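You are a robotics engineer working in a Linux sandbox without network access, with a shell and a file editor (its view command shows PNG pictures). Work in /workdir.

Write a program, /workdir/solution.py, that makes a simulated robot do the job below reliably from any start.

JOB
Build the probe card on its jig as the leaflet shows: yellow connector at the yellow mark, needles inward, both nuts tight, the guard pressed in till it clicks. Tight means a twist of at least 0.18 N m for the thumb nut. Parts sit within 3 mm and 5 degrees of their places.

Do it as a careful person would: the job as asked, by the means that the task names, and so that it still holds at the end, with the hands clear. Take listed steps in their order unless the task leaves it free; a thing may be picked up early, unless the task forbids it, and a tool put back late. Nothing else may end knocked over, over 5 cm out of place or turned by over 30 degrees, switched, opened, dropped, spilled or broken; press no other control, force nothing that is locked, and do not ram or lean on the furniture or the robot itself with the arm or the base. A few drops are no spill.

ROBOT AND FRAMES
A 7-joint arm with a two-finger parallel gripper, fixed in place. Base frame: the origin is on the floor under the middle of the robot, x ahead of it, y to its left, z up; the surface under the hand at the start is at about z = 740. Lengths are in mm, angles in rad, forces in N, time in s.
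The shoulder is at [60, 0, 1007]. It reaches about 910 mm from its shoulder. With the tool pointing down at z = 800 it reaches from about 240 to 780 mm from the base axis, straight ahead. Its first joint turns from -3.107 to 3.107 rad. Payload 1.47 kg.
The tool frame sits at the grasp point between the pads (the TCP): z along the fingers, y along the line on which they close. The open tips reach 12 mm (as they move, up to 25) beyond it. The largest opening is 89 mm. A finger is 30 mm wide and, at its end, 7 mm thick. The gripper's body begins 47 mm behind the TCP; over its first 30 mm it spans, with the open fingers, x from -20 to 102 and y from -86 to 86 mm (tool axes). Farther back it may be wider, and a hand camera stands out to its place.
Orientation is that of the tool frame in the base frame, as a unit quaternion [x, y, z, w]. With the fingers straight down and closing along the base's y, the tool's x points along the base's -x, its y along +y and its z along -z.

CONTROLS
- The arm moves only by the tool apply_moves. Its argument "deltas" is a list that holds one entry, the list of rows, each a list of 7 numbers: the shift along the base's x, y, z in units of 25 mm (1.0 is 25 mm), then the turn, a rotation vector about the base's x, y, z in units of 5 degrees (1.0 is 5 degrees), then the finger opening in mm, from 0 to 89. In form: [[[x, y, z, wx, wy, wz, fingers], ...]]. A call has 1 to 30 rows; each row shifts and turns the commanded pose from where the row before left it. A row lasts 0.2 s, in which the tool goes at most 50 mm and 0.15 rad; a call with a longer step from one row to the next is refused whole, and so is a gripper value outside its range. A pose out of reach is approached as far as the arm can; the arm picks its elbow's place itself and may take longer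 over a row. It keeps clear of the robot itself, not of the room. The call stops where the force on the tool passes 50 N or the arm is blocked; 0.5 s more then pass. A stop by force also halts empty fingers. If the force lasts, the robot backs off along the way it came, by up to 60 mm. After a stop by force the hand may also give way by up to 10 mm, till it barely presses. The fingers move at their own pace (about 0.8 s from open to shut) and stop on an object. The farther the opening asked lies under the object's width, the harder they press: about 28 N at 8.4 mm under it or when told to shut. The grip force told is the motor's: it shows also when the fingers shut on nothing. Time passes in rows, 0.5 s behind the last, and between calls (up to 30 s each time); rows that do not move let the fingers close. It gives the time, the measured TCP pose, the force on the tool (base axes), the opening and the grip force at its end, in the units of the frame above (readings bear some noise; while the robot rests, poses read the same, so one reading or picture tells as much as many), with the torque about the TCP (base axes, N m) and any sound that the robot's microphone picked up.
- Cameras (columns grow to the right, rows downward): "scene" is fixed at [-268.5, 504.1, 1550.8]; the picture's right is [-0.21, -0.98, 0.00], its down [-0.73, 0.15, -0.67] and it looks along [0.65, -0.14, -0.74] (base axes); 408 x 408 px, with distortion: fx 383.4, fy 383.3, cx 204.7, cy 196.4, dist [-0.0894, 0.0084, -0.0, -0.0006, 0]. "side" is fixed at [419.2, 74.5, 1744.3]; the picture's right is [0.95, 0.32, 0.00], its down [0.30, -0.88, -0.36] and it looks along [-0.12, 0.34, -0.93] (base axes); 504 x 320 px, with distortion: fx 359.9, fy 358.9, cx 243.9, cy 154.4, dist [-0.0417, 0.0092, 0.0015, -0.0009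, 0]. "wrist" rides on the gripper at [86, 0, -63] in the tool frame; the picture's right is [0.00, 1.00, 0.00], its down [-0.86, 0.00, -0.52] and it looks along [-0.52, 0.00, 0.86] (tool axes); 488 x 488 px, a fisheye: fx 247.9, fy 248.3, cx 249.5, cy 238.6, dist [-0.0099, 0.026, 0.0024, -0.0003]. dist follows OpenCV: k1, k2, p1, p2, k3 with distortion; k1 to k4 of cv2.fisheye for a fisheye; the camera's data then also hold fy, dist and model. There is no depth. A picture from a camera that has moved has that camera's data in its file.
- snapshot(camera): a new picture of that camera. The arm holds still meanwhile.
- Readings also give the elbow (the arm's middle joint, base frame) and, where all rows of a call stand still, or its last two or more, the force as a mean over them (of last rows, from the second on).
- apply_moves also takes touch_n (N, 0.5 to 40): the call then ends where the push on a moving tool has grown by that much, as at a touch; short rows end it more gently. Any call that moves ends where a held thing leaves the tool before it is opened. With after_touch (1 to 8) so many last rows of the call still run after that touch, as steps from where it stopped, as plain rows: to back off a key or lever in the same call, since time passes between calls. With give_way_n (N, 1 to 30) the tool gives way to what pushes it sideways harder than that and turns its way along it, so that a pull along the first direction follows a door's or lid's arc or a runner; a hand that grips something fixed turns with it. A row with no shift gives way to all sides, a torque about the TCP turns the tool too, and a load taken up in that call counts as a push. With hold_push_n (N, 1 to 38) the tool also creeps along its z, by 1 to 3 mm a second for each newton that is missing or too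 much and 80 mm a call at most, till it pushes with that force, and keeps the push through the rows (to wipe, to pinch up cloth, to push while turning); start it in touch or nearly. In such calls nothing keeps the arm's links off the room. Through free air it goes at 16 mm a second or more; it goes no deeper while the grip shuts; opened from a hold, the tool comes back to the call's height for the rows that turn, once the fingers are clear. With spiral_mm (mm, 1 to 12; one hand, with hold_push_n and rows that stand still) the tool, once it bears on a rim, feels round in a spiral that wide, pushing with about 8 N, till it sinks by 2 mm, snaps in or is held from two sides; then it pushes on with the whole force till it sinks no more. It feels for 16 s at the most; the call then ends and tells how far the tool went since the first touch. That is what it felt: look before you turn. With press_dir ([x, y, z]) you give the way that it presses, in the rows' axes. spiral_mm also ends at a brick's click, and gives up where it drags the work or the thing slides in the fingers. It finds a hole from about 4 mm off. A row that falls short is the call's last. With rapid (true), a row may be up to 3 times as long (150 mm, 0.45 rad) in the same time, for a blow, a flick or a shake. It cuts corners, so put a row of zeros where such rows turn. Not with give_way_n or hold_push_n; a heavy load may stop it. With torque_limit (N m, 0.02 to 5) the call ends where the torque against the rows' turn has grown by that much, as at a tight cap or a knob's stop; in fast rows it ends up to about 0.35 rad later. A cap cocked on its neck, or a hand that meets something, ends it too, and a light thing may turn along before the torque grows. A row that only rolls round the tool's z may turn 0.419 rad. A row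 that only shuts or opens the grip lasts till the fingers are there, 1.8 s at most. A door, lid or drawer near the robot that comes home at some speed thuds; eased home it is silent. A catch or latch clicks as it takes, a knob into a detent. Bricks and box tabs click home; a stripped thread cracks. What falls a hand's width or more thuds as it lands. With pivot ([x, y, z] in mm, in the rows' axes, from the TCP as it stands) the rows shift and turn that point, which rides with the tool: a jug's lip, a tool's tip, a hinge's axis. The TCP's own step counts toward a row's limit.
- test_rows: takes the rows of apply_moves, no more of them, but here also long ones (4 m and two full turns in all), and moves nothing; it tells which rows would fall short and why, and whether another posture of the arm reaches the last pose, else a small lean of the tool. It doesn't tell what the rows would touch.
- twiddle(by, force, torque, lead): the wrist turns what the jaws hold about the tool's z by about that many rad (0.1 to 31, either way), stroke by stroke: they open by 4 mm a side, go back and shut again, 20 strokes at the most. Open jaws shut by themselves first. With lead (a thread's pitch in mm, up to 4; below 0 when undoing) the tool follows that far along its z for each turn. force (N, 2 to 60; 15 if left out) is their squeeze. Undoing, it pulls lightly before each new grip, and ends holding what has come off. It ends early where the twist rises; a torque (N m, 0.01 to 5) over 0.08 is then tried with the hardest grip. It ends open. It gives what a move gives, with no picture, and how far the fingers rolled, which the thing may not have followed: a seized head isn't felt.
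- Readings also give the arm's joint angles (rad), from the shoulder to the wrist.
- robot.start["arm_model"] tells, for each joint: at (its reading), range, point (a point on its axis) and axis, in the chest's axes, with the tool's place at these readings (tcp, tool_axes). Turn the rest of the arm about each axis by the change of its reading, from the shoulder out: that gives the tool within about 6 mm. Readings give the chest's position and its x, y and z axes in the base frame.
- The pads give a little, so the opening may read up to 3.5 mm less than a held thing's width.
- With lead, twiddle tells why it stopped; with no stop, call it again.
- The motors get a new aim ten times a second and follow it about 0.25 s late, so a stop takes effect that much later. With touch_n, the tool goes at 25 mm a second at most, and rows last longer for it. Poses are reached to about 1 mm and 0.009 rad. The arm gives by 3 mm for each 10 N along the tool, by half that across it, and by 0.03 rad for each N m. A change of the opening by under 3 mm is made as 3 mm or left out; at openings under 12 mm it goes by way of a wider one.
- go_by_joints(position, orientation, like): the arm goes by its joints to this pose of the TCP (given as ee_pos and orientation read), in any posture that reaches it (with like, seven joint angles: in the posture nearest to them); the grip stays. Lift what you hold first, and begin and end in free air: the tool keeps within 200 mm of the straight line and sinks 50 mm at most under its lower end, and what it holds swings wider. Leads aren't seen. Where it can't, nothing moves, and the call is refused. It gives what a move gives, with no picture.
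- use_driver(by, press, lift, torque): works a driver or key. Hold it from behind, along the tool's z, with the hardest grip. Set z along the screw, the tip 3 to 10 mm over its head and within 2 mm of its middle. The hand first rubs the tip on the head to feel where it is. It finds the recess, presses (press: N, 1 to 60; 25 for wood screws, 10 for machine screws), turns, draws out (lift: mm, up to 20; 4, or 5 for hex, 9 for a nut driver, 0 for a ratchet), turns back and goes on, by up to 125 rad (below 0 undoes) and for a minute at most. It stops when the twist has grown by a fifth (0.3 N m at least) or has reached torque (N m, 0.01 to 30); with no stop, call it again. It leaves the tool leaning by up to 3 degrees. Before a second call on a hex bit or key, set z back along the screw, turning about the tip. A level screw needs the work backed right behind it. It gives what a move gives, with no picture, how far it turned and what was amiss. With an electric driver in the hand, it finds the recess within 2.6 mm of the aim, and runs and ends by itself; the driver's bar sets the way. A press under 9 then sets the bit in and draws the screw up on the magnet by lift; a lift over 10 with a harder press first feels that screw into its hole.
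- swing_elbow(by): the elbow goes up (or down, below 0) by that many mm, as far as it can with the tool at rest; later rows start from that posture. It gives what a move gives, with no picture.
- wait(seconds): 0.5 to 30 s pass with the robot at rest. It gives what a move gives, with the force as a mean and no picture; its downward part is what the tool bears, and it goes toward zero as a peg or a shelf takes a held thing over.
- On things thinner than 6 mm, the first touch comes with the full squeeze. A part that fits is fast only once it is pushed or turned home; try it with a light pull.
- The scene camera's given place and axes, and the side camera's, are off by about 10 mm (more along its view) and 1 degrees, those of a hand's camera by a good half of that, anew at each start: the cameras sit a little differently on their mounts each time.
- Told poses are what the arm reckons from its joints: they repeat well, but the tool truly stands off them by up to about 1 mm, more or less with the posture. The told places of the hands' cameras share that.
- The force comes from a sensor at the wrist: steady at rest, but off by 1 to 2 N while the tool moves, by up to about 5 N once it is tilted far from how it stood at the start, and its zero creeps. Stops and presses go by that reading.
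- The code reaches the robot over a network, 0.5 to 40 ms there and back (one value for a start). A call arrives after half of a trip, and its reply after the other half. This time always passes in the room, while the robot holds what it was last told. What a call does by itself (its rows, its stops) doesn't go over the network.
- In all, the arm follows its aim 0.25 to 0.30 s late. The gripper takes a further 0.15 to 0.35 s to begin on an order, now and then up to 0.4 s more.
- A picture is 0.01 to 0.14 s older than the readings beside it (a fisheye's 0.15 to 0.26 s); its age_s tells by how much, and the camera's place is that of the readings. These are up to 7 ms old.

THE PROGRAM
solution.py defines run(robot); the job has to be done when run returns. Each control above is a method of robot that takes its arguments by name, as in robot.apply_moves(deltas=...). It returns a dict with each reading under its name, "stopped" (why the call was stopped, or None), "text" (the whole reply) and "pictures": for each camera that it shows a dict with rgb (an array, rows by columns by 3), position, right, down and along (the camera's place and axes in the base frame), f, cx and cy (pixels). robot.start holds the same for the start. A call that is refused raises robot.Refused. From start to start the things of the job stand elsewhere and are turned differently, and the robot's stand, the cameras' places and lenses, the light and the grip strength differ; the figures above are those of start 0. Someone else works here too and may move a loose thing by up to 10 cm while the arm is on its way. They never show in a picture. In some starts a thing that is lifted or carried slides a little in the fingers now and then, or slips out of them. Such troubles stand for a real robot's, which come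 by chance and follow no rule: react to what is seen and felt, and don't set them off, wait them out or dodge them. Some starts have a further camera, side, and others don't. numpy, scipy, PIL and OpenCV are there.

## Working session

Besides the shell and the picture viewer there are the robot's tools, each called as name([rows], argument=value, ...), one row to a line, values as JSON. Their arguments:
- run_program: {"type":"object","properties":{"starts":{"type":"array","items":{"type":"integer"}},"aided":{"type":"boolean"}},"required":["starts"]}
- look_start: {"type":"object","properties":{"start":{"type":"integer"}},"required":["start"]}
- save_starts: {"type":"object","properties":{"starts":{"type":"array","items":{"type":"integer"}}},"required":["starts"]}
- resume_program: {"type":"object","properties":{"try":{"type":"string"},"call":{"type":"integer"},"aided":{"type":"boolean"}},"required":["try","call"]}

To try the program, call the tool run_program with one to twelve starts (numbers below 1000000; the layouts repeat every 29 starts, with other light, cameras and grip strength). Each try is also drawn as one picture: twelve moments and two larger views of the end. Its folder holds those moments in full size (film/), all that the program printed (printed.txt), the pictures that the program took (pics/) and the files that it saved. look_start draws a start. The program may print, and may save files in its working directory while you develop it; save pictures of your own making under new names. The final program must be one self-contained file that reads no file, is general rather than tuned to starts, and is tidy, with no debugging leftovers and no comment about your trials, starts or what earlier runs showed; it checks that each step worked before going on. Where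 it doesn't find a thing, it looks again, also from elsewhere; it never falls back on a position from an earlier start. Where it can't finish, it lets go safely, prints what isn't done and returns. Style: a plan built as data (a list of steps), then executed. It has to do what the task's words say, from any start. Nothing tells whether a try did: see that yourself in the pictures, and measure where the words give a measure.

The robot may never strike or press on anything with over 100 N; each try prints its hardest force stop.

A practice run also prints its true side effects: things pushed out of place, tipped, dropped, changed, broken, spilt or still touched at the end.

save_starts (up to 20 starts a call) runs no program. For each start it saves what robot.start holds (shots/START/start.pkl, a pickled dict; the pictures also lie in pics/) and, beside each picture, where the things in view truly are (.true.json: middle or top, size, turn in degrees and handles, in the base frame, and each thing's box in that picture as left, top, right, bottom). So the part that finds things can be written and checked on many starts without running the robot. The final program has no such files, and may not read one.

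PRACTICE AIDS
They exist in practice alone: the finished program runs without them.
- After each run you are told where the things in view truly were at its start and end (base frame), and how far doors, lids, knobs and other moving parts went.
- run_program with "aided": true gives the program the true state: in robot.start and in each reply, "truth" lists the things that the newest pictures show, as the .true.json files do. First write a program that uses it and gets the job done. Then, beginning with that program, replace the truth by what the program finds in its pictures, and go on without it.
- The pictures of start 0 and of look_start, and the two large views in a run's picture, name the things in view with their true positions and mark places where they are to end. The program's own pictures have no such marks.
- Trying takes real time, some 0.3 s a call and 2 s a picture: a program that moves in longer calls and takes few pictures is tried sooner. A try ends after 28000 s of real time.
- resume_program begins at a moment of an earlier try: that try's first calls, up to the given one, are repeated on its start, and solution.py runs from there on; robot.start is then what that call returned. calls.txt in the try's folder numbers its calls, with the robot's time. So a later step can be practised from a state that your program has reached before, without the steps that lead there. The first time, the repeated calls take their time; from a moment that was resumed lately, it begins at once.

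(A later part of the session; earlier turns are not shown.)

```bash
cd /workdir && cat src/d_job.py
```

```text
# ---------------------------------------------------------------- the plan

@dataclass(eq=False)
class Hold:
    """The ways to hold a kind of part."""
    grips: list         # pairs of a cost and a tool pose in the part's frame
    width: float        # what the fingers read when they hold it
    opening: float
    slack: tuple        # how far it may sit off its expected place in the fingers


def grips(spots, lowest, pitches):
    """Grips at the spots (cost, x, y, heading) that keep the tips above `lowest`."""
    return [(cost + abs(pitch) / 10,
             tool(x, y, lowest + 15 * abs(np.sin(np.radians(pitch))), heading, pitch) @ pose(z=-FINGER))
            for cost, x, y, heading in spots for pitch in pitches]


ALL_ROUND = [(0, 0, 0, heading) for heading in range(0, 360, 15)]
PROBE_HOLD = Hold(grips([(0, 0, 0, 0), (0, 0, 0, 180)], 7.5, (0, -6, 6, -12, 12)), 10, 22, (1.5, .3, .2, .3, .7, .3))
HOLDS = {
    BOARD: Hold(grips([(abs(skew) / 15, x, 0, side + skew) for x in (-80, 80) for side in (90, -90)
                       for skew in range(-45, 46, 15)], 5, (0, -6, -12, -18, -24, 6, 12)),
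                14.5, 24, (2, 2, 1, 1, 1, 2)),
    RED_PROBE: PROBE_HOLD,
    WHITE_PROBE: PROBE_HOLD,
    RING: Hold(grips([(0, *apply(pose(yaw=half + angle), (40.8, 0, 0))[:2], half + angle + side)
                      for half in (0, 180) for angle in range(45, 136, 15) for side in (90, -90)],
                     1.5, (0, -6, -12, -18, -24, 6, 12)), 22, 36, (2, 2, 1, 1, 1, 2)),
    NUT: Hold(grips(ALL_ROUND, 5.5, (0,)), 25.5, 38, (1.5, 1.5, .2, .3, .3, .01)),
    GUARD: Hold(grips(ALL_ROUND, 14, (0,)), 16.4, 30, (1.5, 1.5, .2, .3, .3, .01)),
}


@dataclass(eq=False)
class Step:
    title: str
    kind: Kind
    base: Kind          # the part in whose frame the seat is given
    seat: np.ndarray
    entry: float        # the height over the seat at which the part meets its guides
    push: float         # the most that is needed to slide it down them
    finish: str = "let_go"
    rest: float = 0.0   # the height over the seat at which it stops before it is finished


PLAN = [
    Step("board onto the studs", BOARD, JIG, pose(z=14), entry=38.3, push=10),
    *[Step(f"red probe {n}", RED_PROBE, BOARD, at, entry=5, push=4) for n, at in enumerate(RED_POCKETS, 1)],
    *[Step(f"white probe {n}", WHITE_PROBE, BOARD, at, entry=5, push=4) for n, at in enumerate(WHITE_POCKETS, 1)],
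    Step("clamp ring onto the studs", RING, BOARD, pose(z=21), entry=17.3, push=8),
    *[Step(f"thumb nut {n}", NUT, BOARD, at @ pose(z=29.2), entry=9.1, push=6, finish="tighten", rest=6.1)
      for n, at in enumerate(STUDS, 1)],
    Step("guard into the ring", GUARD, RING, pose(z=2.3), entry=6.5, push=5, finish="press", rest=0.9),
]
ATTEMPTS = 5


# ---------------------------------------------------------------- doing it

class Job:
    def __init__(self, robot):
        self.robot, self.arm = robot, Arm(robot)
        self.fixed = []         # the jig, the leaflet and the parts fitted so far
        self.loose = []
        self.held = None        # the part in the fingers, posed in the tool frame
        self.taken_at = None    # the tool pose in which it was picked up

    def placed(self, kind):
        return next(thing for thing in self.fixed if thing.kind is kind)

    def besides(self, thing=None):
        return [other for other in self.fixed + self.loose if other is not thing]

    def over_jig(self, x, y, height, angle):
        return twisted(apply(self.placed(JIG).pose, (x, y, height)), angle)

    # ------------------------------------------------------------ finding things

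    def find_jig(self):
        """Looks from where the arm stands, then from places round it, till the jig shows."""
        view = View(self.robot.start["pictures"]["wrist"], self.arm.mount, [Thing(hand(89), self.arm.pose)])
        first = azimuth(self.arm.pose)
        for swing in (0, -35, 35, -70, 70, -15, 15, None):
            for place in view.patches(JIG, 14):
                jig = search(view, JIG, pose(*place[:2], TABLE), (), ANY_WAY)
                if jig.support > 0.8:
                    self.fixed.append(Thing(JIG, pose(*jig.pose[:2, 3], TABLE, bearing(jig.pose[:, 0]))))
                    return
            if swing is not None:
                self.arm.unfold(twisted(SHOULDER + apply(pose(yaw=first + swing), (480, 0, 0)), 100))
                self.arm.move(opening=20, rest=4)
                view = self.arm.look()
        raise Setback("the jig was not found")

    def calibrate(self):
        """Finds the hand camera's true mount and the jig's exact place from views all round the jig."""
        jig, views, sightings = self.placed(JIG), [], []
        rough, marks = jig.pose, JIG.edges[::20, 0]
        self.arm.unfold(self.over_jig(0, -60, 220, 135))
        for x, y, height, angle in ((0, -60, 220, 135), (30, -10, 110, 135), (25, -10, 150, 45),
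                                    (-25, -25, 110, -45), (-30, -10, 150, -135)):
            self.arm.travel(self.over_jig(x, y, height, angle), opening=20)
            views.append(self.arm.look())
            seen = search(views[-1], JIG, jig.pose, (), ANY_WAY, turns=(-3, 0, 3))
            if seen.support < CONFIRMED:
                continue
            shown = views[-1].shows(views[-1].project(apply(seen.pose, marks)))
            sightings.append((views[-1], marks[shown], views[-1].project(apply(seen.pose, marks[shown]))))

            def misfit(change):
                return np.concatenate([
                    view.project(apply(rough @ nudge(change[6:]), points), view.told @ nudge(change)) - pixels
                    for view, points, pixels in sightings]).ravel() / 2

            change = solve(misfit, np.zeros(12), (8, 8, 8, 0.7, 0.7, 0.7, 30, 30, 0.01, 0.03, 0.03, 5), 50)
            self.arm.mount, jig.pose = nudge(change), rough @ nudge(change[6:])
        if len(sightings) < 4:
            raise Setback("the hand camera could not be calibrated on the jig")
        for view in views:
            view.pose = view.told @ self.arm.mount
        return views

    def find_leaflet(self, views):
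        jig = self.placed(JIG)
        found = [search(view, LEAFLET, jig.pose @ pose(x, 190), [jig], (50, 30, 0.2, 1, 0.1, 10), range(-24, 25, 4))
                 for view in views for x in (-150, -50, 50)]
        leaflet = max(found, key=lambda thing: thing.support)
        if leaflet.support > 0.5:
            self.fixed.append(leaflet)

    def survey(self, angles):
        """Looks over the mat from three places, with the camera turned each of the given ways."""
        views = []
        for angle, way in zip(angles, (1, -1)):
            for x in (210, 0, -210):
                self.arm.travel(self.over_jig(way * x, -70, 180, angle), opening=20)
                views.append(self.arm.look())
        return views

    def take_stock(self, views):
        """Lists the loose parts, the large ones first; each has to show in two of the views."""
        self.loose = []
        for kind in sorted(HOLDS, key=lambda kind: -kind.patch):
            missing = sum(step.kind is kind for step in PLAN) - sum(thing.kind is kind for thing in self.fixed)
            known, found = self.besides(), []
            hints = [(view, place) for view in views if missing for place in view.patches(kind, missing + 3)]
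            for view, place in sorted(hints, key=lambda hint: norm(hint[0].pose[:3, 3] - hint[1])):
                good = [thing for thing in found if thing.support > 0.75]
                if len(good) >= missing or hidden(place, view.pose[:3, 3], known + good):
                    continue
                thing = search(view, kind, pose(*place[:2], TABLE), known)
                if thing.support > 0.5 and not hidden(thing.pose[:3, 3], thing.pose[:3, 3] + (0, 0, 300), known):
                    supports = [fit(other, thing, known, ROUGHLY, (2.5, 1.5)).support for other in views]
                    found.append(Thing(kind, thing.pose, np.mean(sorted(supports)[-2:])))
            chosen = []
            for thing in sorted(found, key=lambda thing: -thing.support):
                if thing.support > 0.5 and all(apart(thing.pose, other.pose) > 25 for other in chosen):
                    chosen.append(thing)
            self.loose += chosen[:missing]

    # ------------------------------------------------------------ picking up

    def strain(self, frame, opening, points):
        """The cost of a tool pose: near the arm's limits, or with the hand near other things."""
        reach = max(stretch(frame), stretch(at_least(frame, TRAVEL)))
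        if reach > FULL_STRETCH or abs(twist(frame)) > 172:
            return np.inf
        local = apply(inv(frame), points[norm(points - frame[:3, 3], axis=1) < 220])
        room = [solid.distance(apply(inv(solid.frame), local)).min(initial=99)
                for solid in (*hand(opening).solids[:-1], CAMERA_HOUSING)]
        crowding = max(0, 3 - min(room[:-1])) + max(0, 20 - room[-1]) / 5
        return max(0, reach - FULL_STRETCH + 8) / 4 + (abs(twist(frame)) / 150) ** 8 + crowding

    def choose_grip(self, thing, seat):
        """The cheapest way to take the thing to the seat: cost, grip and the turn of the seat."""
        kind, hold = thing.kind, HOLDS[thing.kind]
        points = np.concatenate([other.points for other in self.besides(thing)])
        turns = range(0, 360, int(kind.period or 30))
        options = []
        for cost, grip in hold.grips:
            cost += self.strain(thing.pose @ grip, hold.opening, points)
            if cost < np.inf:
                options += [(cost + self.strain(seat @ pose(yaw=turn) @ grip, hold.opening, points), grip, turn)
                            for turn in turns]
        return min(options, key=lambda option: option[0], default=(np.inf, None, None))

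    def seat_of(self, step):
        return self.placed(step.base).pose @ step.seat

    def pick(self, step):
        """Takes a loose part for the step after a close look at it. Returns the turn of its seat."""
        arm, hold = self.arm, HOLDS[step.kind]
        plans = [(*self.choose_grip(thing, self.seat_of(step)), thing)
                 for thing in self.loose if thing.kind is step.kind]
        if not plans:
            raise Setback(f"no {step.kind.name} is in sight")
        cost, grip, turn, thing = min(plans, key=lambda plan: plan[0] - 10 * plan[3].support)
        for _ in range(3):
            if cost == np.inf:
                raise Setback(f"the {step.kind.name} cannot be reached")
            arm.travel(at_least(thing.pose @ grip, TRAVEL - 10), opening=hold.opening)
            seen = search(arm.look(), step.kind, thing.pose, self.fixed)
            if seen.support < CONFIRMED:
                raise Setback(f"the {step.kind.name} is not where it was seen")
            if step.kind.period != 360:
                seen.pose = min((seen.pose @ pose(yaw=turn) for turn in range(0, 360, int(step.kind.period or 1))),
                                key=lambda frame: norm(difference(frame, thing.pose)[3:]))
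            change = difference(thing.pose, seen.pose)
            thing.pose = seen.pose
            if norm(change[:3]) < 8 and norm(change[3:]) < 12:
                break
            cost, grip, turn = self.choose_grip(thing, self.seat_of(step))
        goal = thing.pose @ grip
        arm.move(raised(goal, step.kind.height + 4))
        if arm.move(goal, step=5, touch_n=5):
            raise Setback(f"the fingers met something over the {step.kind.name}")
        self.loose.remove(thing)
        width = arm.grip(0)
        self.held, self.taken_at = Thing(step.kind, inv(arm.pose) @ thing.pose), arm.pose
        if abs(width - hold.width) > 3.5:
            raise Setback(f"the fingers closed to {width:.0f} mm on the {step.kind.name}")
        return turn

    # ------------------------------------------------------------ putting in

    def carry(self, goal):
        """Takes the held part to the goal; a large one is turned in the open, before the jig."""
        arm = self.arm
        height = arm.pose[2, 3] + TABLE + 68 - (arm.pose @ self.held.pose)[2, 3]
        if self.held.kind.radius > 60 and abs(twist(goal) - twist(arm.aim)) > 20:
            x = np.clip(apply(inv(self.placed(JIG).pose), arm.pose[:3, 3])[0], -80, 80)
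            for angle in (twist(arm.aim), twist(goal)):
                arm.travel(self.over_jig(x, -110, height - TABLE, angle), height, step=18)
        arm.travel(goal, height, step=18)

    def sight(self, step, resting=False):
        """Measures, in one picture, the part in the fingers and what it is to sit on."""
        arm, base = self.arm, self.placed(step.base)
        view = arm.look()
        part = Thing(step.kind, arm.pose @ self.held.pose)
        seen = fit(view, base, [part, *self.besides(base)], IN_PLACE)
        seat = (seen if seen.support > 0.5 else base).pose @ step.seat
        if resting:
            part.pose = raised(part.pose, seat[2, 3] + step.entry - part.pose[2, 3])
        part = fit(view, part, self.besides(), HOLDS[step.kind].slack, (7, 4, 2.5, 1.5))
        if part.support < 0.2:
            raise Setback(f"the {step.kind.name} does not show in the fingers")
        self.held.pose = inv(arm.pose) @ part.pose
        return seat

    def insert(self, step, turn):
        """Lines the held part up over its seat and lowers it in."""
        arm = self.arm

        def home(seat):
            return seat @ pose(yaw=turn) @ inv(self.held.pose)

        self.carry(raised(home(self.seat_of(step)), step.entry + 5))
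        resting = False
        for _ in range(8):
            goal = home(self.sight(step, resting))
            error = difference(arm.pose, goal)
            if not resting and (norm(error[:2]) > 2.5 or norm(error[3:]) > 1.5):
                arm.move(raised(goal, step.entry + 5), step=6, rest=3)
                continue
            arm.move(raised(goal, step.entry + 2.5), step=6)
            arm.move(raised(goal, -2), step=2, touch_n=step.push)
            arm.move(rest=2)
            height = arm.pose[2, 3] - goal[2, 3]
            if height < step.rest + 1.7:
                return
            resting = abs(height - step.entry) < 2
        raise Setback(f"the {step.kind.name} does not go into its place")

    def let_go(self):
        self.arm.grip(HOLDS[self.held.kind].opening)
        self.held = None

    def tighten(self):
        self.held = None
        for torque in (0.26,) * 6 + (0.21,) * 3:
            reply = self.arm.note(self.robot.twiddle(by=30, force=15, torque=torque, lead=1.0))
            self.arm.opening = reply["width"]
            if "torque asked for" in (reply["stopped"] or ""):
                return
        raise Setback("the thumb nut does not get tight")

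    def press(self):
        """Pushes the held part down, harder each time, till it is heard to click."""
        for push in (15, 22, 30, 36):
            self.arm.move(raised(self.arm.aim, -push), step=2, touch_n=push)
            self.arm.move(rest=2)
            if "snap" in self.arm.heard or "click" in self.arm.heard:
                return self.let_go()
        raise Setback(f"the {self.held.kind.name} does not click")

    def check(self, step, turn):
        """Backs off and makes sure that the part sits in its place."""
        self.arm.travel(at_least(self.arm.aim, TRAVEL + (40 if step.kind.radius > 60 else 0)))
        part = Thing(step.kind, self.seat_of(step) @ pose(yaw=turn))
        seen = fit(self.arm.look(), part, self.besides(), IN_PLACE)
        error = difference(part.pose, seen.pose)
        if seen.support < 0.5 or norm(error[:3]) > 2.5:
            raise Setback(f"the {step.kind.name} is not seen in its place")
        self.fixed.append(seen)

    def put_back(self):
        """Sets a part that is still in the fingers down where it was taken, and lifts the hand."""
        arm = self.arm
        if self.held and arm.reply["width"] > 3:
            self.carry(raised(self.taken_at, 15))
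            arm.move(raised(self.taken_at, -8), step=3, touch_n=4)
            self.let_go()
        self.held = None
        arm.travel(at_least(arm.aim, TRAVEL))

    def do(self, step):
        for attempt in range(ATTEMPTS):
            try:
                if attempt:
                    self.put_back()
                    self.take_stock(self.survey(((60, -60), (100, -20), (20, -100))[attempt % 3]))
                self.arm.heard = ""
                turn = self.pick(step)
                self.insert(step, turn)
                getattr(self, step.finish)()
                return self.check(step, turn)
            except Setback as setback:
                print(f"{step.title}: {setback}")
        raise Setback(f"given up after {ATTEMPTS} attempts")

    def prepare(self):
        self.find_jig()
        views = self.calibrate()
        self.find_leaflet(views[:1] + views[-1:])
        self.take_stock(self.survey((-60, 60)) + views)


def run(robot):
    job, to_do = Job(robot), list(PLAN)
    try:
        job.prepare()
        while to_do:
            job.do(to_do[0])
            to_do.pop(0)
    except Setback as setback:
        print(f"Stopped: {setback}. Not done: {', '.join(step.title for step in to_do)}.")
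        job.put_back()
```

```bash
cd /workdir && ls runs | tail -30; cat dev.py ov.py rep.py ctx.py seg.py tmp/nonut.py v1.py; nproc; free -g
```

```text
002_start1
004_start0
005_start0
006_start0
007_start0
008_start0
009_start0
010_start0
011_start0
012_start0
013_start0
014_start0
015_start0
016_start1
016_start2
016_start3
017_start10
017_start11
017_start12
017_start13
017_start14
017_start15
017_start4
017_start5
017_start6
017_start7
017_start8
017_start9
import glob,pickle,json,time,sys
exec(''.join(open(f).read() for f in sorted(glob.glob('/workdir/src/[a-y]_*.py'))))
np.set_printoptions(precision=2,suppress=True,linewidth=200)
from truth import things as true_things
def loadpic(path):
    p=json.load(open(path+'.json')); p['rgb']=cv2.imread(path+'.png')[:,:,::-1].copy(); return p
def toolof(p):
    M=np.eye(4); s,c=0.5165,0.8563; M[:3]=np.column_stack([[0,1,0],[-c,0,-s],[-s,0,c],[86,0,-63.6]])
    T=np.eye(4); T[:3]=np.column_stack([p[k] for k in('right','down','along','position')]); return T@inv(M)
def show(T): return np.r_[T[:3,3],Rotation.from_matrix(T[:3,:3]).as_euler('ZYX',degrees=True)]
def overlay(view,things,sc=2,box=None,others=None,reach=1.5):
    im=cv2.resize(view.picture['rgb'],None,fx=sc,fy=sc,interpolation=cv2.INTER_CUBIC)
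    def dot(u,col): cv2.circle(im,tuple(np.int32(((np.clip(u,-999,999)+.5)*sc-.5)*16)),12,col,-1,cv2.LINE_AA,4)
    for h in view.cover:
        for u in view.project(h.points): dot(u,(0,120,255))
    for t in things:
        pts,_,_,_,found=view.measure(t,[o for o in (things if others is None else others) if o is not t],reach)
        for u,f in zip(view.project(apply(t.pose,pts)),found): dot(u,(0,255,255) if f else (255,0,255))
    if box is not None: im=im[box[1]*sc:box[3]*sc,box[0]*sc:box[2]*sc]
    return np.ascontiguousarray(im[::-1,::-1])
def save(name,rgb): cv2.imwrite(name,np.ascontiguousarray(rgb[:,:,::-1]))
def tile(ims,cols):
    h=max(i.shape[0] for i in ims); w=max(i.shape[1] for i in ims)
    ims=[np.pad(i,((0,h-i.shape[0]),(0,w-i.shape[1]),(0,0))) for i in ims]
    while len(ims)%cols: ims.append(ims[0]*0)
    return np.vstack([np.hstack(ims[i:i+cols]) for i in range(0,len(ims),cols)])
# ov.py RUN scale box(or -) pic...   overlays of logged fits
from dev import *
KINDS={k.name:k for k in (JIG,LEAFLET,*HOLDS)}
def loadrun(r): return pickle.load(open(glob.glob(f'/workdir/runs/{r}*/dbg.pkl')[0],'rb'))
def viewof(d,n,e=None):
    p=dict(d['pics'][n]); p['rgb']=cv2.imdecode(p['jpg'],1); es=[x for x in d['log'] if x['n']==n]
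    if es: v=View(p,np.eye(4),[Thing(hand(es[0]['width']),es[0]['tool'])]); v.pose=es[0]['cam']
    else: v=View(p,list(d['states'].values())[0]['mount'],[Thing(hand(20),toolof(p))])
    return v,es
if __name__=='__main__':
    d=loadrun(sys.argv[1]); sc=int(sys.argv[2]); box=None if sys.argv[3]=='-' else list(map(int,sys.argv[3].split(','))); ims=[]
    for n in sys.argv[4:]:
        raw=n.endswith('r'); n=int(n.rstrip('r')); v,es=viewof(d,n); last={e['kind']:e for e in es}
        things=[Thing(KINDS[k],e['after']) for k,e in last.items()]; oth=[Thing(KINDS[k],p) for k,p in (es[-1]['others'] if es else []) if not any(k==t.kind.name and apart(p,t.pose)<8 for t in things)]
        cover=v.cover; v2=v
        im=cv2.resize(v.picture['rgb'],None,fx=sc,fy=sc,interpolation=cv2.INTER_CUBIC)
        for t in ([] if raw else things):
            pts,_,_,_,found=v.measure(t,[o for o in things+oth if o is not t],1.5)
            for u,f in zip(v.project(apply(t.pose,pts)),found): cv2.circle(im,tuple(np.int32(((u+.5)*sc-.5)*16)),12 if sc<3 else 20,(0,255,255) if f else (255,0,255),-1,cv2.LINE_AA,4)
        if box: im=im[box[1]*sc:box[3]*sc,box[0]*sc:box[2]*sc]
        im=np.ascontiguousarray(im[::-1,::-1]); cv2.putText(im,str(n),(4,16),0,.6,(255,255,0),2); ims.append(im)
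    save('/workdir/tmp/a.png',tile(ims,min(len(ims),max(1,1960//ims[0].shape[1]))))
# rep.py RUN : setbacks and odd fits
import sys,glob,re,numpy as np
for f in sorted(glob.glob(f'/workdir/runs/{sys.argv[1]}*/log.txt'),key=lambda f:(f.split('_')[0],int(re.search(r'start(\d+)',f)[1]))):
    print('#####',f.split('/')[-2]); last=''
    for l in open(f):
        l=l.rstrip()
        m=re.match(r'\s+(fit|search) pic(\d+) (.*) sup (\S+) at \[(.*?)\] d \[(.*?)\](?: TRUE \[(.*?)\](.*))?',l)
        c=re.match(r'\s+(#\d+)',l)
        if c: last=c[1]
        if m and m[3]!='jig':
            d=np.array(m[6].split(),float); t=np.array((m[7] or '0 0 0').split(),float); tilt=re.search(r"'tilt': (\d+)",m[8] or '')
            if (m[1]=='fit' and (abs(d[:3]).max()>2 or abs(d[3:]).max()>1.5)) or abs(t).max()>2.5 or float(m[4])<float(sys.argv[2] if len(sys.argv)>2 else .45) or (tilt and int(tilt[1])>1) or (m[1]=='search' and (abs(d[3])>20 or abs(d[:2]).max()>6)):
                print(f'   {m[1]} pic{m[2]} {m[3]} {m[4]} z{float(m[5].split()[2]):.0f} d{np.round(d,1).tolist()} T{np.round(t,1).tolist()} tilt {tilt and tilt[1]}')
        elif re.match(r'[a-zA-Z]',l): print(last,l[:130])
        elif re.search(r'heard|out of reach',l) and 'snap' not in l: print('  ',last,l[l.rfind('{'):][:110])
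# ctx.py RUNDIRPREFIX before after : context round each setback
import sys,glob,re
for f in sorted(glob.glob(f'/workdir/runs/{sys.argv[1]}*/log.txt')):
    L=open(f).read().split('\n'); b,a=int(sys.argv[2]),int(sys.argv[3]); keep=set()
    for i,l in enumerate(L):
        if re.match(r'[a-zA-Z]',l) and not l.startswith('END') and (len(sys.argv)<5 or re.search(sys.argv[4],l)): keep|=set(range(max(0,i-b),min(len(L),i+a+1)))
    print('#####',f)
    for i in sorted(keep):
        if i-1 not in keep: print('...')
        print(re.sub(r' q3,7 \S+','',L[i]).replace('stopped in row','STOP').replace("'foot_top_z'",'z')[:215])
# seg.py RUNDIRPREFIX from to
import sys,glob,re
f=glob.glob(f'/workdir/runs/{sys.argv[1]}/log.txt')[0]; n=0
for l in open(f):
    m=re.match(r'\s+#(\d+)',l)
    if m: n=int(m[1])
    if int(sys.argv[2])<=n<=int(sys.argv[3]) and not l.startswith('      ') and 'choose_grip' not in l:
        l=re.sub(r' q3,7 \S+','',l.rstrip()) if len(sys.argv)<5 else l.rstrip()
        l=re.sub(r'stopped in row (\d+): (.{12}).*?(\{|$)',r'STOP\1 \2\3',l).replace("'foot_top_z'",'z').replace("'",'').replace('apply','a')
        print(re.sub(r' +',' ',l)[:190])
Job.tighten=Job.let_go
for _s in PLAN:
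    if _s.kind is NUT: _s.seat=_s.seat@pose(z=6.1); _s.entry-=6.1; _s.rest=0
from dev import *
for i in map(int,sys.argv[1:]):
    s=pickle.load(open(f'shots/{i}/start.pkl','rb')); p=s['pictures']['wrist']
    v=View(p,np.eye(4),[Thing(hand(89),toolof(p))]); t0=time.time()
    c=[search(v,JIG,pose(x,y,TABLE),[],ANY_WAY) for x,y,_ in v.patches(JIG,10)]
    b=max(c,key=lambda t:t.support); print(i,np.array([t.support for t in c]),show(b.pose),round(time.time()-t0,1),flush=True)
2
               total        used        free      shared  buff/cache   available
Mem:               3           0           3           0           0           3
Swap:              0           0           0
```

```bash
cd /workdir && ls runs/017_start9*/ runs/017_start9*/film; cat runs/017_start9*/printed.txt | tail -40 | cut -c1-250
```

```text
runs/017_start9/:
calls.txt
dbg.pkl
film
film.png
log.txt
pics
printed.txt
solution.py

runs/017_start9/film:
00_0s.png
01_30s.png
02_56s.png
03_85s.png
04_121s.png
05_153s.png
06_195s.png
07_231s.png
08_286s.png
09_360s.png
10_423s.png
11_502s.png
    fit pic268 guard sup 0.32 at [473.45 530.   788.48 -15.1   -0.14   0.19] d [-0.19 -0.03 -0.02 -0.    0.01 -0.04] TRUE [-1.13 -1.32 -7.47] {'yaw': -34.0, 'tilt': 6, 'foot_top_z': [777.0, 812.0]}
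  #269 apply1  p[470.5, 528.1, 827.3] w17.0 F[3.3, 2.8, 2.9] q3,7 0.204,0.206  
  #270 apply6 {'touch_n': 5} p[471.6, 529.1, 825.0] w17.0 F[0.9, 0.9, 2.4] q3,7 0.204,0.206 stopped in row 5: the force on the tool changed by as much as was asked; the commanded pos 
  #271 apply2  p[471.6, 529.1, 825.0] w17.0 F[0.9, 0.9, 2.2] q3,7 0.204,0.206  
    fit pic272 clamp ring sup 0.76 at [472.5  529.19 774.3  -45.33  -0.1   -0.13] d [-0.32 -0.99 -0.23  0.04 -0.   -0.02] TRUE [-0.21  0.91  1.3 ] {'yaw': -45.0, 'tilt': 0, 'foot_top_z': [775.0, 784.0]}
    fit pic272 guard sup 0.25 at [474.68 531.79 786.   -15.1   -0.26   0.56] d [-0.18  0.53 -0.01 -0.    0.01 -0.03] TRUE [-2.09 -2.37 -6.97] {'yaw': -34.0, 'tilt': 2, 'foot_top_z': [778.0, 806.0]}
  #273 apply4  p[470.7, 528.2, 826.8] w17.0 F[3.4, 3.5, 0.8] q3,7 0.204,0.208  
guard into the ring: the guard does not go into its place
  #274 apply17  p[362.4, 452.0, 847.1] w0.0 F[0.0, 0.1, 0.2] q3,7 0.3,0.068 stopped in row 10: the held thing left the tool; the commanded pose is now the measured on 
guard into the ring: the arm was stopped on its way (stopped in row 10: the held thing left the tool; the commanded pose is now the measured one)
  #275 apply4  p[362.4, 452.0, 847.0] w0.0 F[0.1, 0.2, 0.1] q3,7 0.3,0.068  
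  #276 apply12  p[572.4, 331.3, 919.4] w20.0 F[-0.2, 0.3, 0.3] q3,7 0.08,0.377  
  #278 apply11  p[424.5, 480.2, 920.2] w20.0 F[0.0, 0.2, 0.0] q3,7 0.222,0.422  
  #280 apply11  p[276.0, 628.9, 920.4] w20.0 F[0.2, 0.0, 0.2] q3,7 0.312,0.449  
  #282 apply18  p[276.1, 628.7, 919.5] w20.0 F[0.1, 0.0, 0.1] q3,7 0.648,-1.529  
  #284 apply10  p[423.8, 480.1, 919.9] w20.0 F[0.1, 0.4, 0.1] q3,7 0.618,-1.541  
  #286 apply10  p[571.7, 331.3, 919.9] w20.0 F[-0.2, 0.2, 0.2] q3,7 0.494,-1.578  
  take_stock 0.8s 
guard into the ring: no guard is in sight
  #288 apply4  p[571.6, 331.3, 919.9] w20.0 F[-0.1, 0.2, 0.1] q3,7 0.494,-1.578  
  #289 apply23  p[571.9, 331.1, 919.6] w20.0 F[-0.2, 0.1, 0.1] q3,7 0.033,1.056  
  #291 apply11  p[423.4, 480.1, 920.0] w20.0 F[0.1, 0.2, -0.1] q3,7 0.173,1.105  
  #293 apply10  p[275.6, 628.8, 920.2] w20.0 F[0.0, 0.2, -0.1] q3,7 0.264,1.138  
  #295 apply19  p[275.8, 629.0, 919.7] w20.0 F[0.1, 0.1, -0.1] q3,7 0.595,-0.845  
  #297 apply10  p[423.8, 480.0, 919.8] w20.0 F[-0.1, 0.4, 0.3] q3,7 0.557,-0.866  
  #299 apply10  p[571.3, 331.2, 919.8] w20.0 F[0.1, 0.2, -0.1] q3,7 0.426,-0.909  
  take_stock 0.7s 
guard into the ring: no guard is in sight
  #301 apply4  p[571.3, 331.3, 919.9] w20.0 F[0.1, 0.3, 0.0] q3,7 0.426,-0.908  
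  #302 apply24  p[571.2, 331.2, 919.6] w20.0 F[-0.1, 0.5, 0.0] q3,7 -0.037,1.731  
  #304 apply10  p[423.4, 480.3, 919.7] w20.0 F[-0.1, 0.3, 0.1] q3,7 0.101,1.778  
  #306 apply10  p[276.0, 629.2, 919.6] w20.0 F[0.2, 0.3, 0.1] q3,7 0.197,1.812  
  #308 apply19  p[276.1, 629.2, 919.9] w20.0 F[-0.2, 0.5, 0.2] q3,7 0.572,-0.154  
  #310 apply10  p[423.3, 479.9, 920.2] w20.0 F[0.3, 0.3, 0.0] q3,7 0.524,-0.176  
  #312 apply11  p[571.3, 331.0, 919.9] w20.0 F[0.2, 0.5, 0.3] q3,7 0.387,-0.223  
  take_stock 0.7s 
guard into the ring: no guard is in sight
Stopped: given up after 5 attempts. Not done: guard into the ring.
  #314 apply4  p[571.3, 331.0, 920.0] w20.0 F[0.2, 0.4, 0.2] q3,7 0.389,-0.223  
END calls 314 pics 91 real 567s
```

View /workdir/runs/017_start9/film.png

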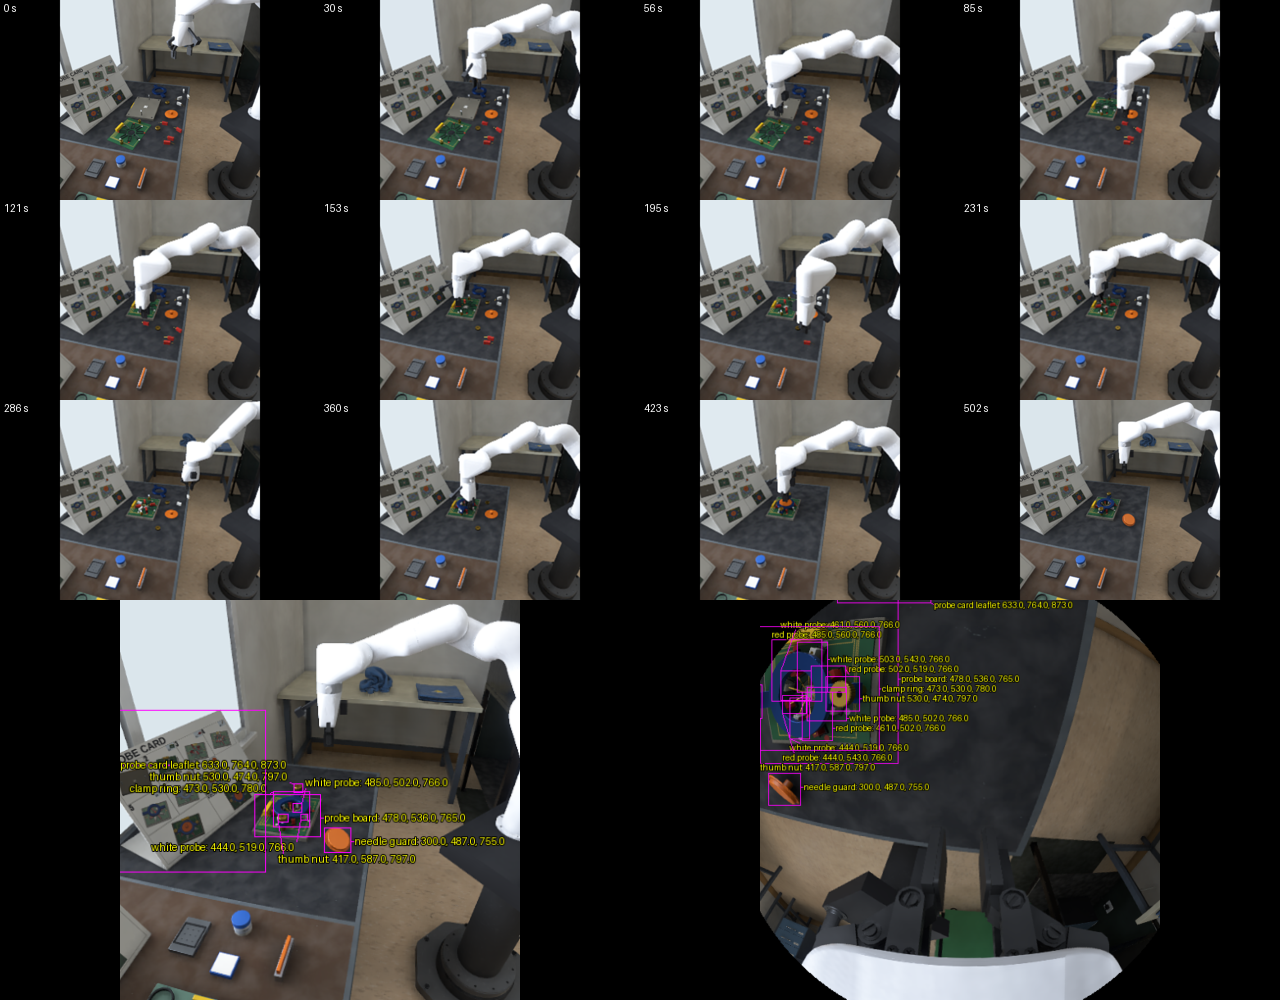

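```bash
cd /workdir && for d in runs/016_* runs/017_*; do f=$d/log.txt; [ -f $f ] || f=$d/printed.txt; if grep -q "left the tool" $f; then echo "### $d"; grep -B5 -m1 "left the tool" $f | grep -v choose_grip | sed -e 's/q3,7 [^ ]*//' | cut -c1-150; fi; done; head -c 600 runs/017_start9/calls.txt; ls runs/016_start3
```

```text
### runs/016_start3
  #18 apply15  p[312.9, 535.4, 824.6] w24.1 F[0.1, -0.1, 0.1]   
    search pic19 board sup 0.87 at [373.74 587.21 740.37  40.58  -0.12   0.04] d [-0.12  0.17  0.09 -0.02 -0.11  0.03] TRUE [ 0.95 -0.16  0.13] {'yaw'
  #20 apply1  p[313.0, 535.3, 795.7] w24.1 F[0.1, -0.1, 0.0]   
  #21 apply6 {'touch_n': 5} p[313.1, 535.5, 770.5] w24.1 F[0.1, 0.2, 0.3]   
  #22 apply2  p[313.2, 535.4, 770.5] w14.8 F[0.0, 0.0, 0.2]   
  #23 apply16  p[332.8, 493.2, 839.1] w0.0 F[0.0, 0.3, 0.1]  stopped in row 7: the held thing left the tool; the commanded pose is now the measured on
### runs/017_start13
  #188 apply14  p[274.7, 399.0, 823.7] w38.9 F[-0.5, 0.5, -0.4]   
    search pic189 thumb nut sup 0.89 at [274.61 399.6  739.99  -2.72   0.01  -0.01] d [-0.62 -0.21 -0.   -0.49  0.   -0.  ] TRUE [ 0.42 -0.59 -0.49] {
  #190 apply2  p[274.4, 399.8, 789.1] w38.9 F[-0.5, 0.7, -0.3]   
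  #191 apply4 {'touch_n': 5} p[275.0, 398.8, 769.3] w38.9 F[-0.4, 0.6, -0.5]   
  #192 apply2  p[274.8, 399.1, 769.7] w25.6 F[-0.4, 0.7, -0.4]   
  #193 apply21  p[293.6, 402.8, 838.2] w0.0 F[-0.9, 0.8, -0.5]  stopped in row 6: the held thing left the tool; the commanded pose is now the measured
### runs/017_start4
  #175 apply13  p[557.9, 81.5, 825.5] w21.9 F[-0.3, 0.3, 0.1]   
    search pic176 white probe sup 0.76 at [558.78  78.39 739.99  99.65   0.    -0.  ] d [-0.51 -0.32 -0.01 -0.43  0.   -0.  ] TRUE [-0.1  -0.28  0.01]
  #177 apply1  p[558.4, 81.2, 796.9] w21.9 F[-0.2, 0.4, 0.3]   
  #178 apply5 {'touch_n': 5} p[557.8, 81.4, 773.6] w21.9 F[-0.1, 0.1, 0.1]   
  #179 apply2  p[558.1, 80.7, 773.7] w9.9 F[0.1, 0.3, 0.2]   
  #180 apply28  p[506.2, 324.6, 842.1] w0.0 F[-0.2, 0.2, 0.0]  stopped in row 18: the held thing left the tool; the commanded pose is now the measured
### runs/017_start5
  #174 apply14  p[448.2, 155.2, 824.9] w22.0 F[0.0, 0.2, 0.4]   
    search pic175 white probe sup 0.68 at [449.14 155.2  739.99  46.15  -0.     0.  ] d [ 0.31 -1.01 -0.    1.04 -0.    0.  ] TRUE [0.67 0.88 0.01] {'
  #176 apply2  p[449.6, 155.6, 794.2] w22.0 F[0.5, 0.7, 0.2]   
  #177 apply5 {'touch_n': 5} p[449.5, 155.2, 771.5] w22.0 F[0.3, 0.0, 0.4]   
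  #178 apply2  p[449.5, 155.3, 771.6] w10.1 F[0.5, 0.1, 0.5]   
  #179 apply28  p[445.4, 205.3, 840.8] w0.0 F[0.2, 0.3, 0.1]  stopped in row 7: the held thing left the tool; the commanded pose is now the measured o
### runs/017_start9
  #271 apply2  p[471.6, 529.1, 825.0] w17.0 F[0.9, 0.9, 2.2]   
    fit pic272 clamp ring sup 0.76 at [472.5  529.19 774.3  -45.33  -0.1   -0.13] d [-0.32 -0.99 -0.23  0.04 -0.   -0.02] TRUE [-0.21  0.91  1.3 ] {'y
    fit pic272 guard sup 0.25 at [474.68 531.79 786.   -15.1   -0.26   0.56] d [-0.18  0.53 -0.01 -0.    0.01 -0.03] TRUE [-2.09 -2.37 -6.97] {'yaw': 
  #273 apply4  p[470.7, 528.2, 826.8] w17.0 F[3.4, 3.5, 0.8]   
guard into the ring: the guard does not go into its place
  #274 apply17  p[362.4, 452.0, 847.1] w0.0 F[0.0, 0.1, 0.2]  stopped in row 10: the held thing left the tool; the commanded pose is now the measured 
1 8.7 s go_by_joints
2 10.1 s apply_moves
3 10.1 s snapshot
4 12.3 s apply_moves
5 12.4 s snapshot
6 16.0 s apply_moves
7 16.0 s snapshot
8 19.7 s apply_moves
9 19.7 s snapshot
10 23.4 s apply_moves
11 23.4 s snapshot
12 27.7 s apply_moves
13 27.8 s snapshot
14 30.4 s apply_moves
15 30.4 s snapshot
16 33.0 s apply_moves
17 33.0 s snapshot
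18 37.4 s apply_moves
19 37.4 s snapshot
20 40.2 s apply_moves
21 40.2 s snapshot
22 43.0 s apply_moves
23 43.0 s snapshot
24 55.7 s apply_moves
25 55.7 s snapshot
26 58.2 s apply_moves
27 60.8 s apply_moves
28 62.4 s apply_moves
29 65.8 s apply_moves
30 68.2calls.txt
dbg.pkl
film
film.png
log.txt
pics
printed.txt
solution.py
```

```bash
cd /workdir && cat tries.py; python3 tries.py 017 'clamp|board'; python3 tries.py 017 'probe' | head -30 | cut -c1-200
```

```text
# tries.py RUN : TCP heights at which the lowering moves ended, per step
import sys,glob,re
for f in sorted(glob.glob(f'/workdir/runs/{sys.argv[1]}*/log.txt'),key=lambda f:(f.split('_')[0],int(re.search(r'start(\d+)',f)[1]))):
    out=[]
    for sec in open(f).read().split('\n== ')[1:]:
        name=sec.split(' after')[0]
        if not re.search(sys.argv[2],name): continue
        zs=re.findall(r"\{'touch_n': (?:10|8|6|4)\} p\[\S+ \S+ (\S+)\] w\S+ F\[\S+ \S+ (\S+)\]",sec)
        out.append(name[:5]+name[-1]+':'+','.join(f'{float(z):.0f}' for z,_ in zs))
    print(f.split('/')[-2][4:],' '.join(out))
start4 boards:784
start5 boards:784 clamps:817,802
start6 boards:784 clamps:805,805,802
start7 boards:811,785 clamps:803,806,805,807,803,804,767,806,801
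start8 
start9 boards:784 clamps:801
start10 boards:784 clamps:804
start11 boards:784 clamps:802
start12 boards:784 clamps:802
start13 boards:784 clamps:801
start14 
start15 boards:784 clamps:807,803
start4 red p1:790 red p2:789 red p3:792,789,789,794,789 red p4:790 white1:790 white2:795,792,792,797,792,792,797,775,796,796,796,796,800,800,800,800,778,795,792,795,792 white3:791 white4:
start5 red p1:792,789 red p2:789 red p3:793,793,793,794,793,793,793,793,776,795,792 red p4:789 white1:790 white2:790 white3:791 white4:790
start6 red p1:792,789 red p2:789 red p3:789 red p4:792,789,794,789 white1:789 white2:792,790,790,794,789 white3:789 white4:792,789,789,793,789
start7 red p1:793,790,793,790 red p2:789 red p3:793,793,795,795,795,795,795,790 red p4:793,790 white1:791 white2:789 white3:790 white4:791
start8 
start9 red p1:789 red p2:792,792,792 red p3:791 red p4:790 white1:790 white2:792,793,793,792,792,793,789 white3:793,790 white4:792
start10 red p1:790 red p2:793,790 red p3:792,789 red p4:794,790 white1:790 white2:794,796,794,791,791,796,791,791,774,793,791 white3:790 white4:791
start11 red p1:792,789 red p2:792,790 red p3:789 red p4:792,792,792,792,789 white1:792,789 white2:794,791 white3:789 white4:789
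start12 red p1:792,792,792,789 red p2:789 red p3:788 red p4:789 white1:790 white2:791 white3:791 white4:790
start13 red p1:789 red p2:789 red p3:790 red p4:790 white1:792,789,789 white2:790 white3:789 white4:789
start14 
start15 red p1:789 red p2:789 red p3:792,792,792,793,789 red p4:793,789 white1:792,789 white2:793,789 white3:792,792,793,789 white4:790
```

```bash
cd /workdir && grep -n "^== red probe [12]" runs/017_start12/log.txt; python3 seg.py 017_start12 33 56; grep "^== red probe 4\|== white probe 1" runs/017_start11/log.txt
```

```text
53:== red probe 1 after call 38 t=80.6
87:== red probe 2 after call 63 t=110.4
 #33 a1 p[311.4, 551.6, 825.5] w14.9 F[0.1, -0.1, -1.6]
 #34 a22 {touch_n: 10} p[311.5, 551.7, 784.2] w14.9 F[-1.2, -2.5, 4.9]
 #35 a2 p[311.5, 551.7, 784.2] w14.9 F[-1.2, -2.3, 5.0]
 #36 a2 p[311.5, 551.5, 784.2] w24.5 F[-0.1, -0.1, 0.0]
 #37 a7 p[311.1, 551.0, 872.1] w24.5 F[0.0, 0.1, 0.1]
 fit pic38 board sup 0.88 at [368.8 495.38 754.02 -45.21 -0.03 0.14] d [ 0.06 0.05 0.02 0. -0.03 0.14] TRUE [-0.31 -0.74 0.46] {yaw: -45.0, tilt: 0, z: [754.0, 775.0]}
== red probe 1 after call 38 t=80.6
 #39 a10 p[185.1, 471.1, 822.2] w21.7 F[0.0, 0.0, 0.3]
 search pic40 red probe sup 0.68 at [184.94 470.71 739.99 68.74 -0. 0. ] d [-1.05 -0.06 -0.01 0.2 0. 0. ] TRUE [-0.27 0.72 0.01] {yaw: 69.0, tilt: 0, z: [740.0, 758.0]}
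 #41 a1 p[185.4, 470.6, 793.6] w21.7 F[-0.1, -0.5, -0.1]
 #42 a5 {touch_n: 5} p[185.1, 470.9, 772.3] w21.7 F[0.0, 0.3, 0.0]
 #43 a2 p[184.8, 470.7, 772.1] w9.9 F[0.0, 0.0, 0.0]
 #44 a26 p[409.1, 478.6, 799.6] w9.9 F[0.1, -0.1, 0.0]
 fit pic45 board sup 0.75 at [368.91 496. 754.08 -45.27 0. 0.1 ] d [-0.37 0.51 0.05 -0.07 0.03 -0.04] TRUE [ 0.04 -1.26 0.41] {yaw: -45.0, tilt: 0, z: [754.0, 775.0]}
 fit pic45 red probe sup 0.68 at [409.64 479.06 767.47 -22.31 -0.51 -0.19] d [ 0.05 0.76 -0.02 0.09 -0.13 -0.19] TRUE [ 0.25 -0.43 0.63] {yaw: -23.0, tilt: 1, z: [767.0, 786.0]}
 #46 a1 p[408.5, 478.4, 796.9] w9.9 F[0.2, -0.4, -0.1]
 #47 a5 {touch_n: 4} p[408.0, 478.6, 791.8] w9.9 F[0.1, 0.0, -0.1] STOP4 the force on
 #48 a2 p[408.1, 478.7, 792.1] w9.9 F[-0.1, -0.1, -0.4]
 fit pic49 board sup 0.72 at [368.87 496.24 754.02 -45.32 -0.02 0.09] d [-0.56 0.66 -0. -0.11 0.01 -0.05] TRUE [ 0.23 -1.41 0.47] {yaw: -45.0, tilt: 0, z: [754.0, 775.0]}
 fit pic49 red probe sup 0.80 at [409.68 479.25 759.96 -22.9 0.1 0.09] d [ 1.22 0.28 -0.01 -0.12 0.07 -0.08] TRUE [-0.73 -1.07 0.02] {yaw: -23.0, tilt: 1, z: [760.0, 778.0]}
 #50 a1 p[407.2, 478.8, 796.9] w9.9 F[-0.2, -0.1, -0.3]
 #51 a5 {touch_n: 4} p[407.7, 479.0, 791.7] w9.9 F[-0.3, -0.2, -0.4] STOP5 the force on
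 #52 a2 p[407.9, 479.0, 791.9] w9.9 F[-0.4, -0.2, -0.4]
 fit pic53 board sup 0.78 at [368.47 496.1 754.18 -45.42 -0.03 0.12] d [-0.74 0.27 0.16 -0.21 -0. -0.02] TRUE [ 0.41 -1.01 0.31] {yaw: -45.0, tilt: 0, z: [754.0, 775.0]}
 fit pic53 red probe sup 0.78 at [408.93 479.29 759.77 -22.94 0.01 -0.01] d [-0.42 -0.39 0.01 -0.04 -0.07 0.01] TRUE [-0.93 -1.23 0.23] {yaw: -23.0, tilt: 0, z: [760.0, 778.0]}
 #54 a1 p[406.7, 478.3, 797.1] w9.9 F[0.1, -0.1, 0.0]
 #55 a5 {touch_n: 4} p[407.2, 479.2, 791.7] w9.9 F[0.0, -0.1, -0.1] STOP5 the force on
 #56 a2 p[406.6, 478.4, 791.6] w9.9 F[0.2, -0.2, -0.1]
 fit pic57 board sup 0.78 at [368.07 496.29 754.11 -45.48 -0.04 0.11] d [-1.16 0.13 0.09 -0.27 -0. -0.03] TRUE [ 0.12 -1.58 0.38] {yaw: -45.0, tilt: 0, z: [754.0, 775.0]}
 fit pic57 red probe sup 0.74 at [407.41 479.11 759.45 -22.92 0.04 -0.13] d [-0.37 0.3 -0.01 0.02 0.03 -0.12] TRUE [-0.53 -0.88 0.54] {yaw: -23.0, tilt: 0, z: [760.0, 778.0]}
== red probe 4 after call 86 t=155.2
== white probe 1 after call 116 t=192.1
```

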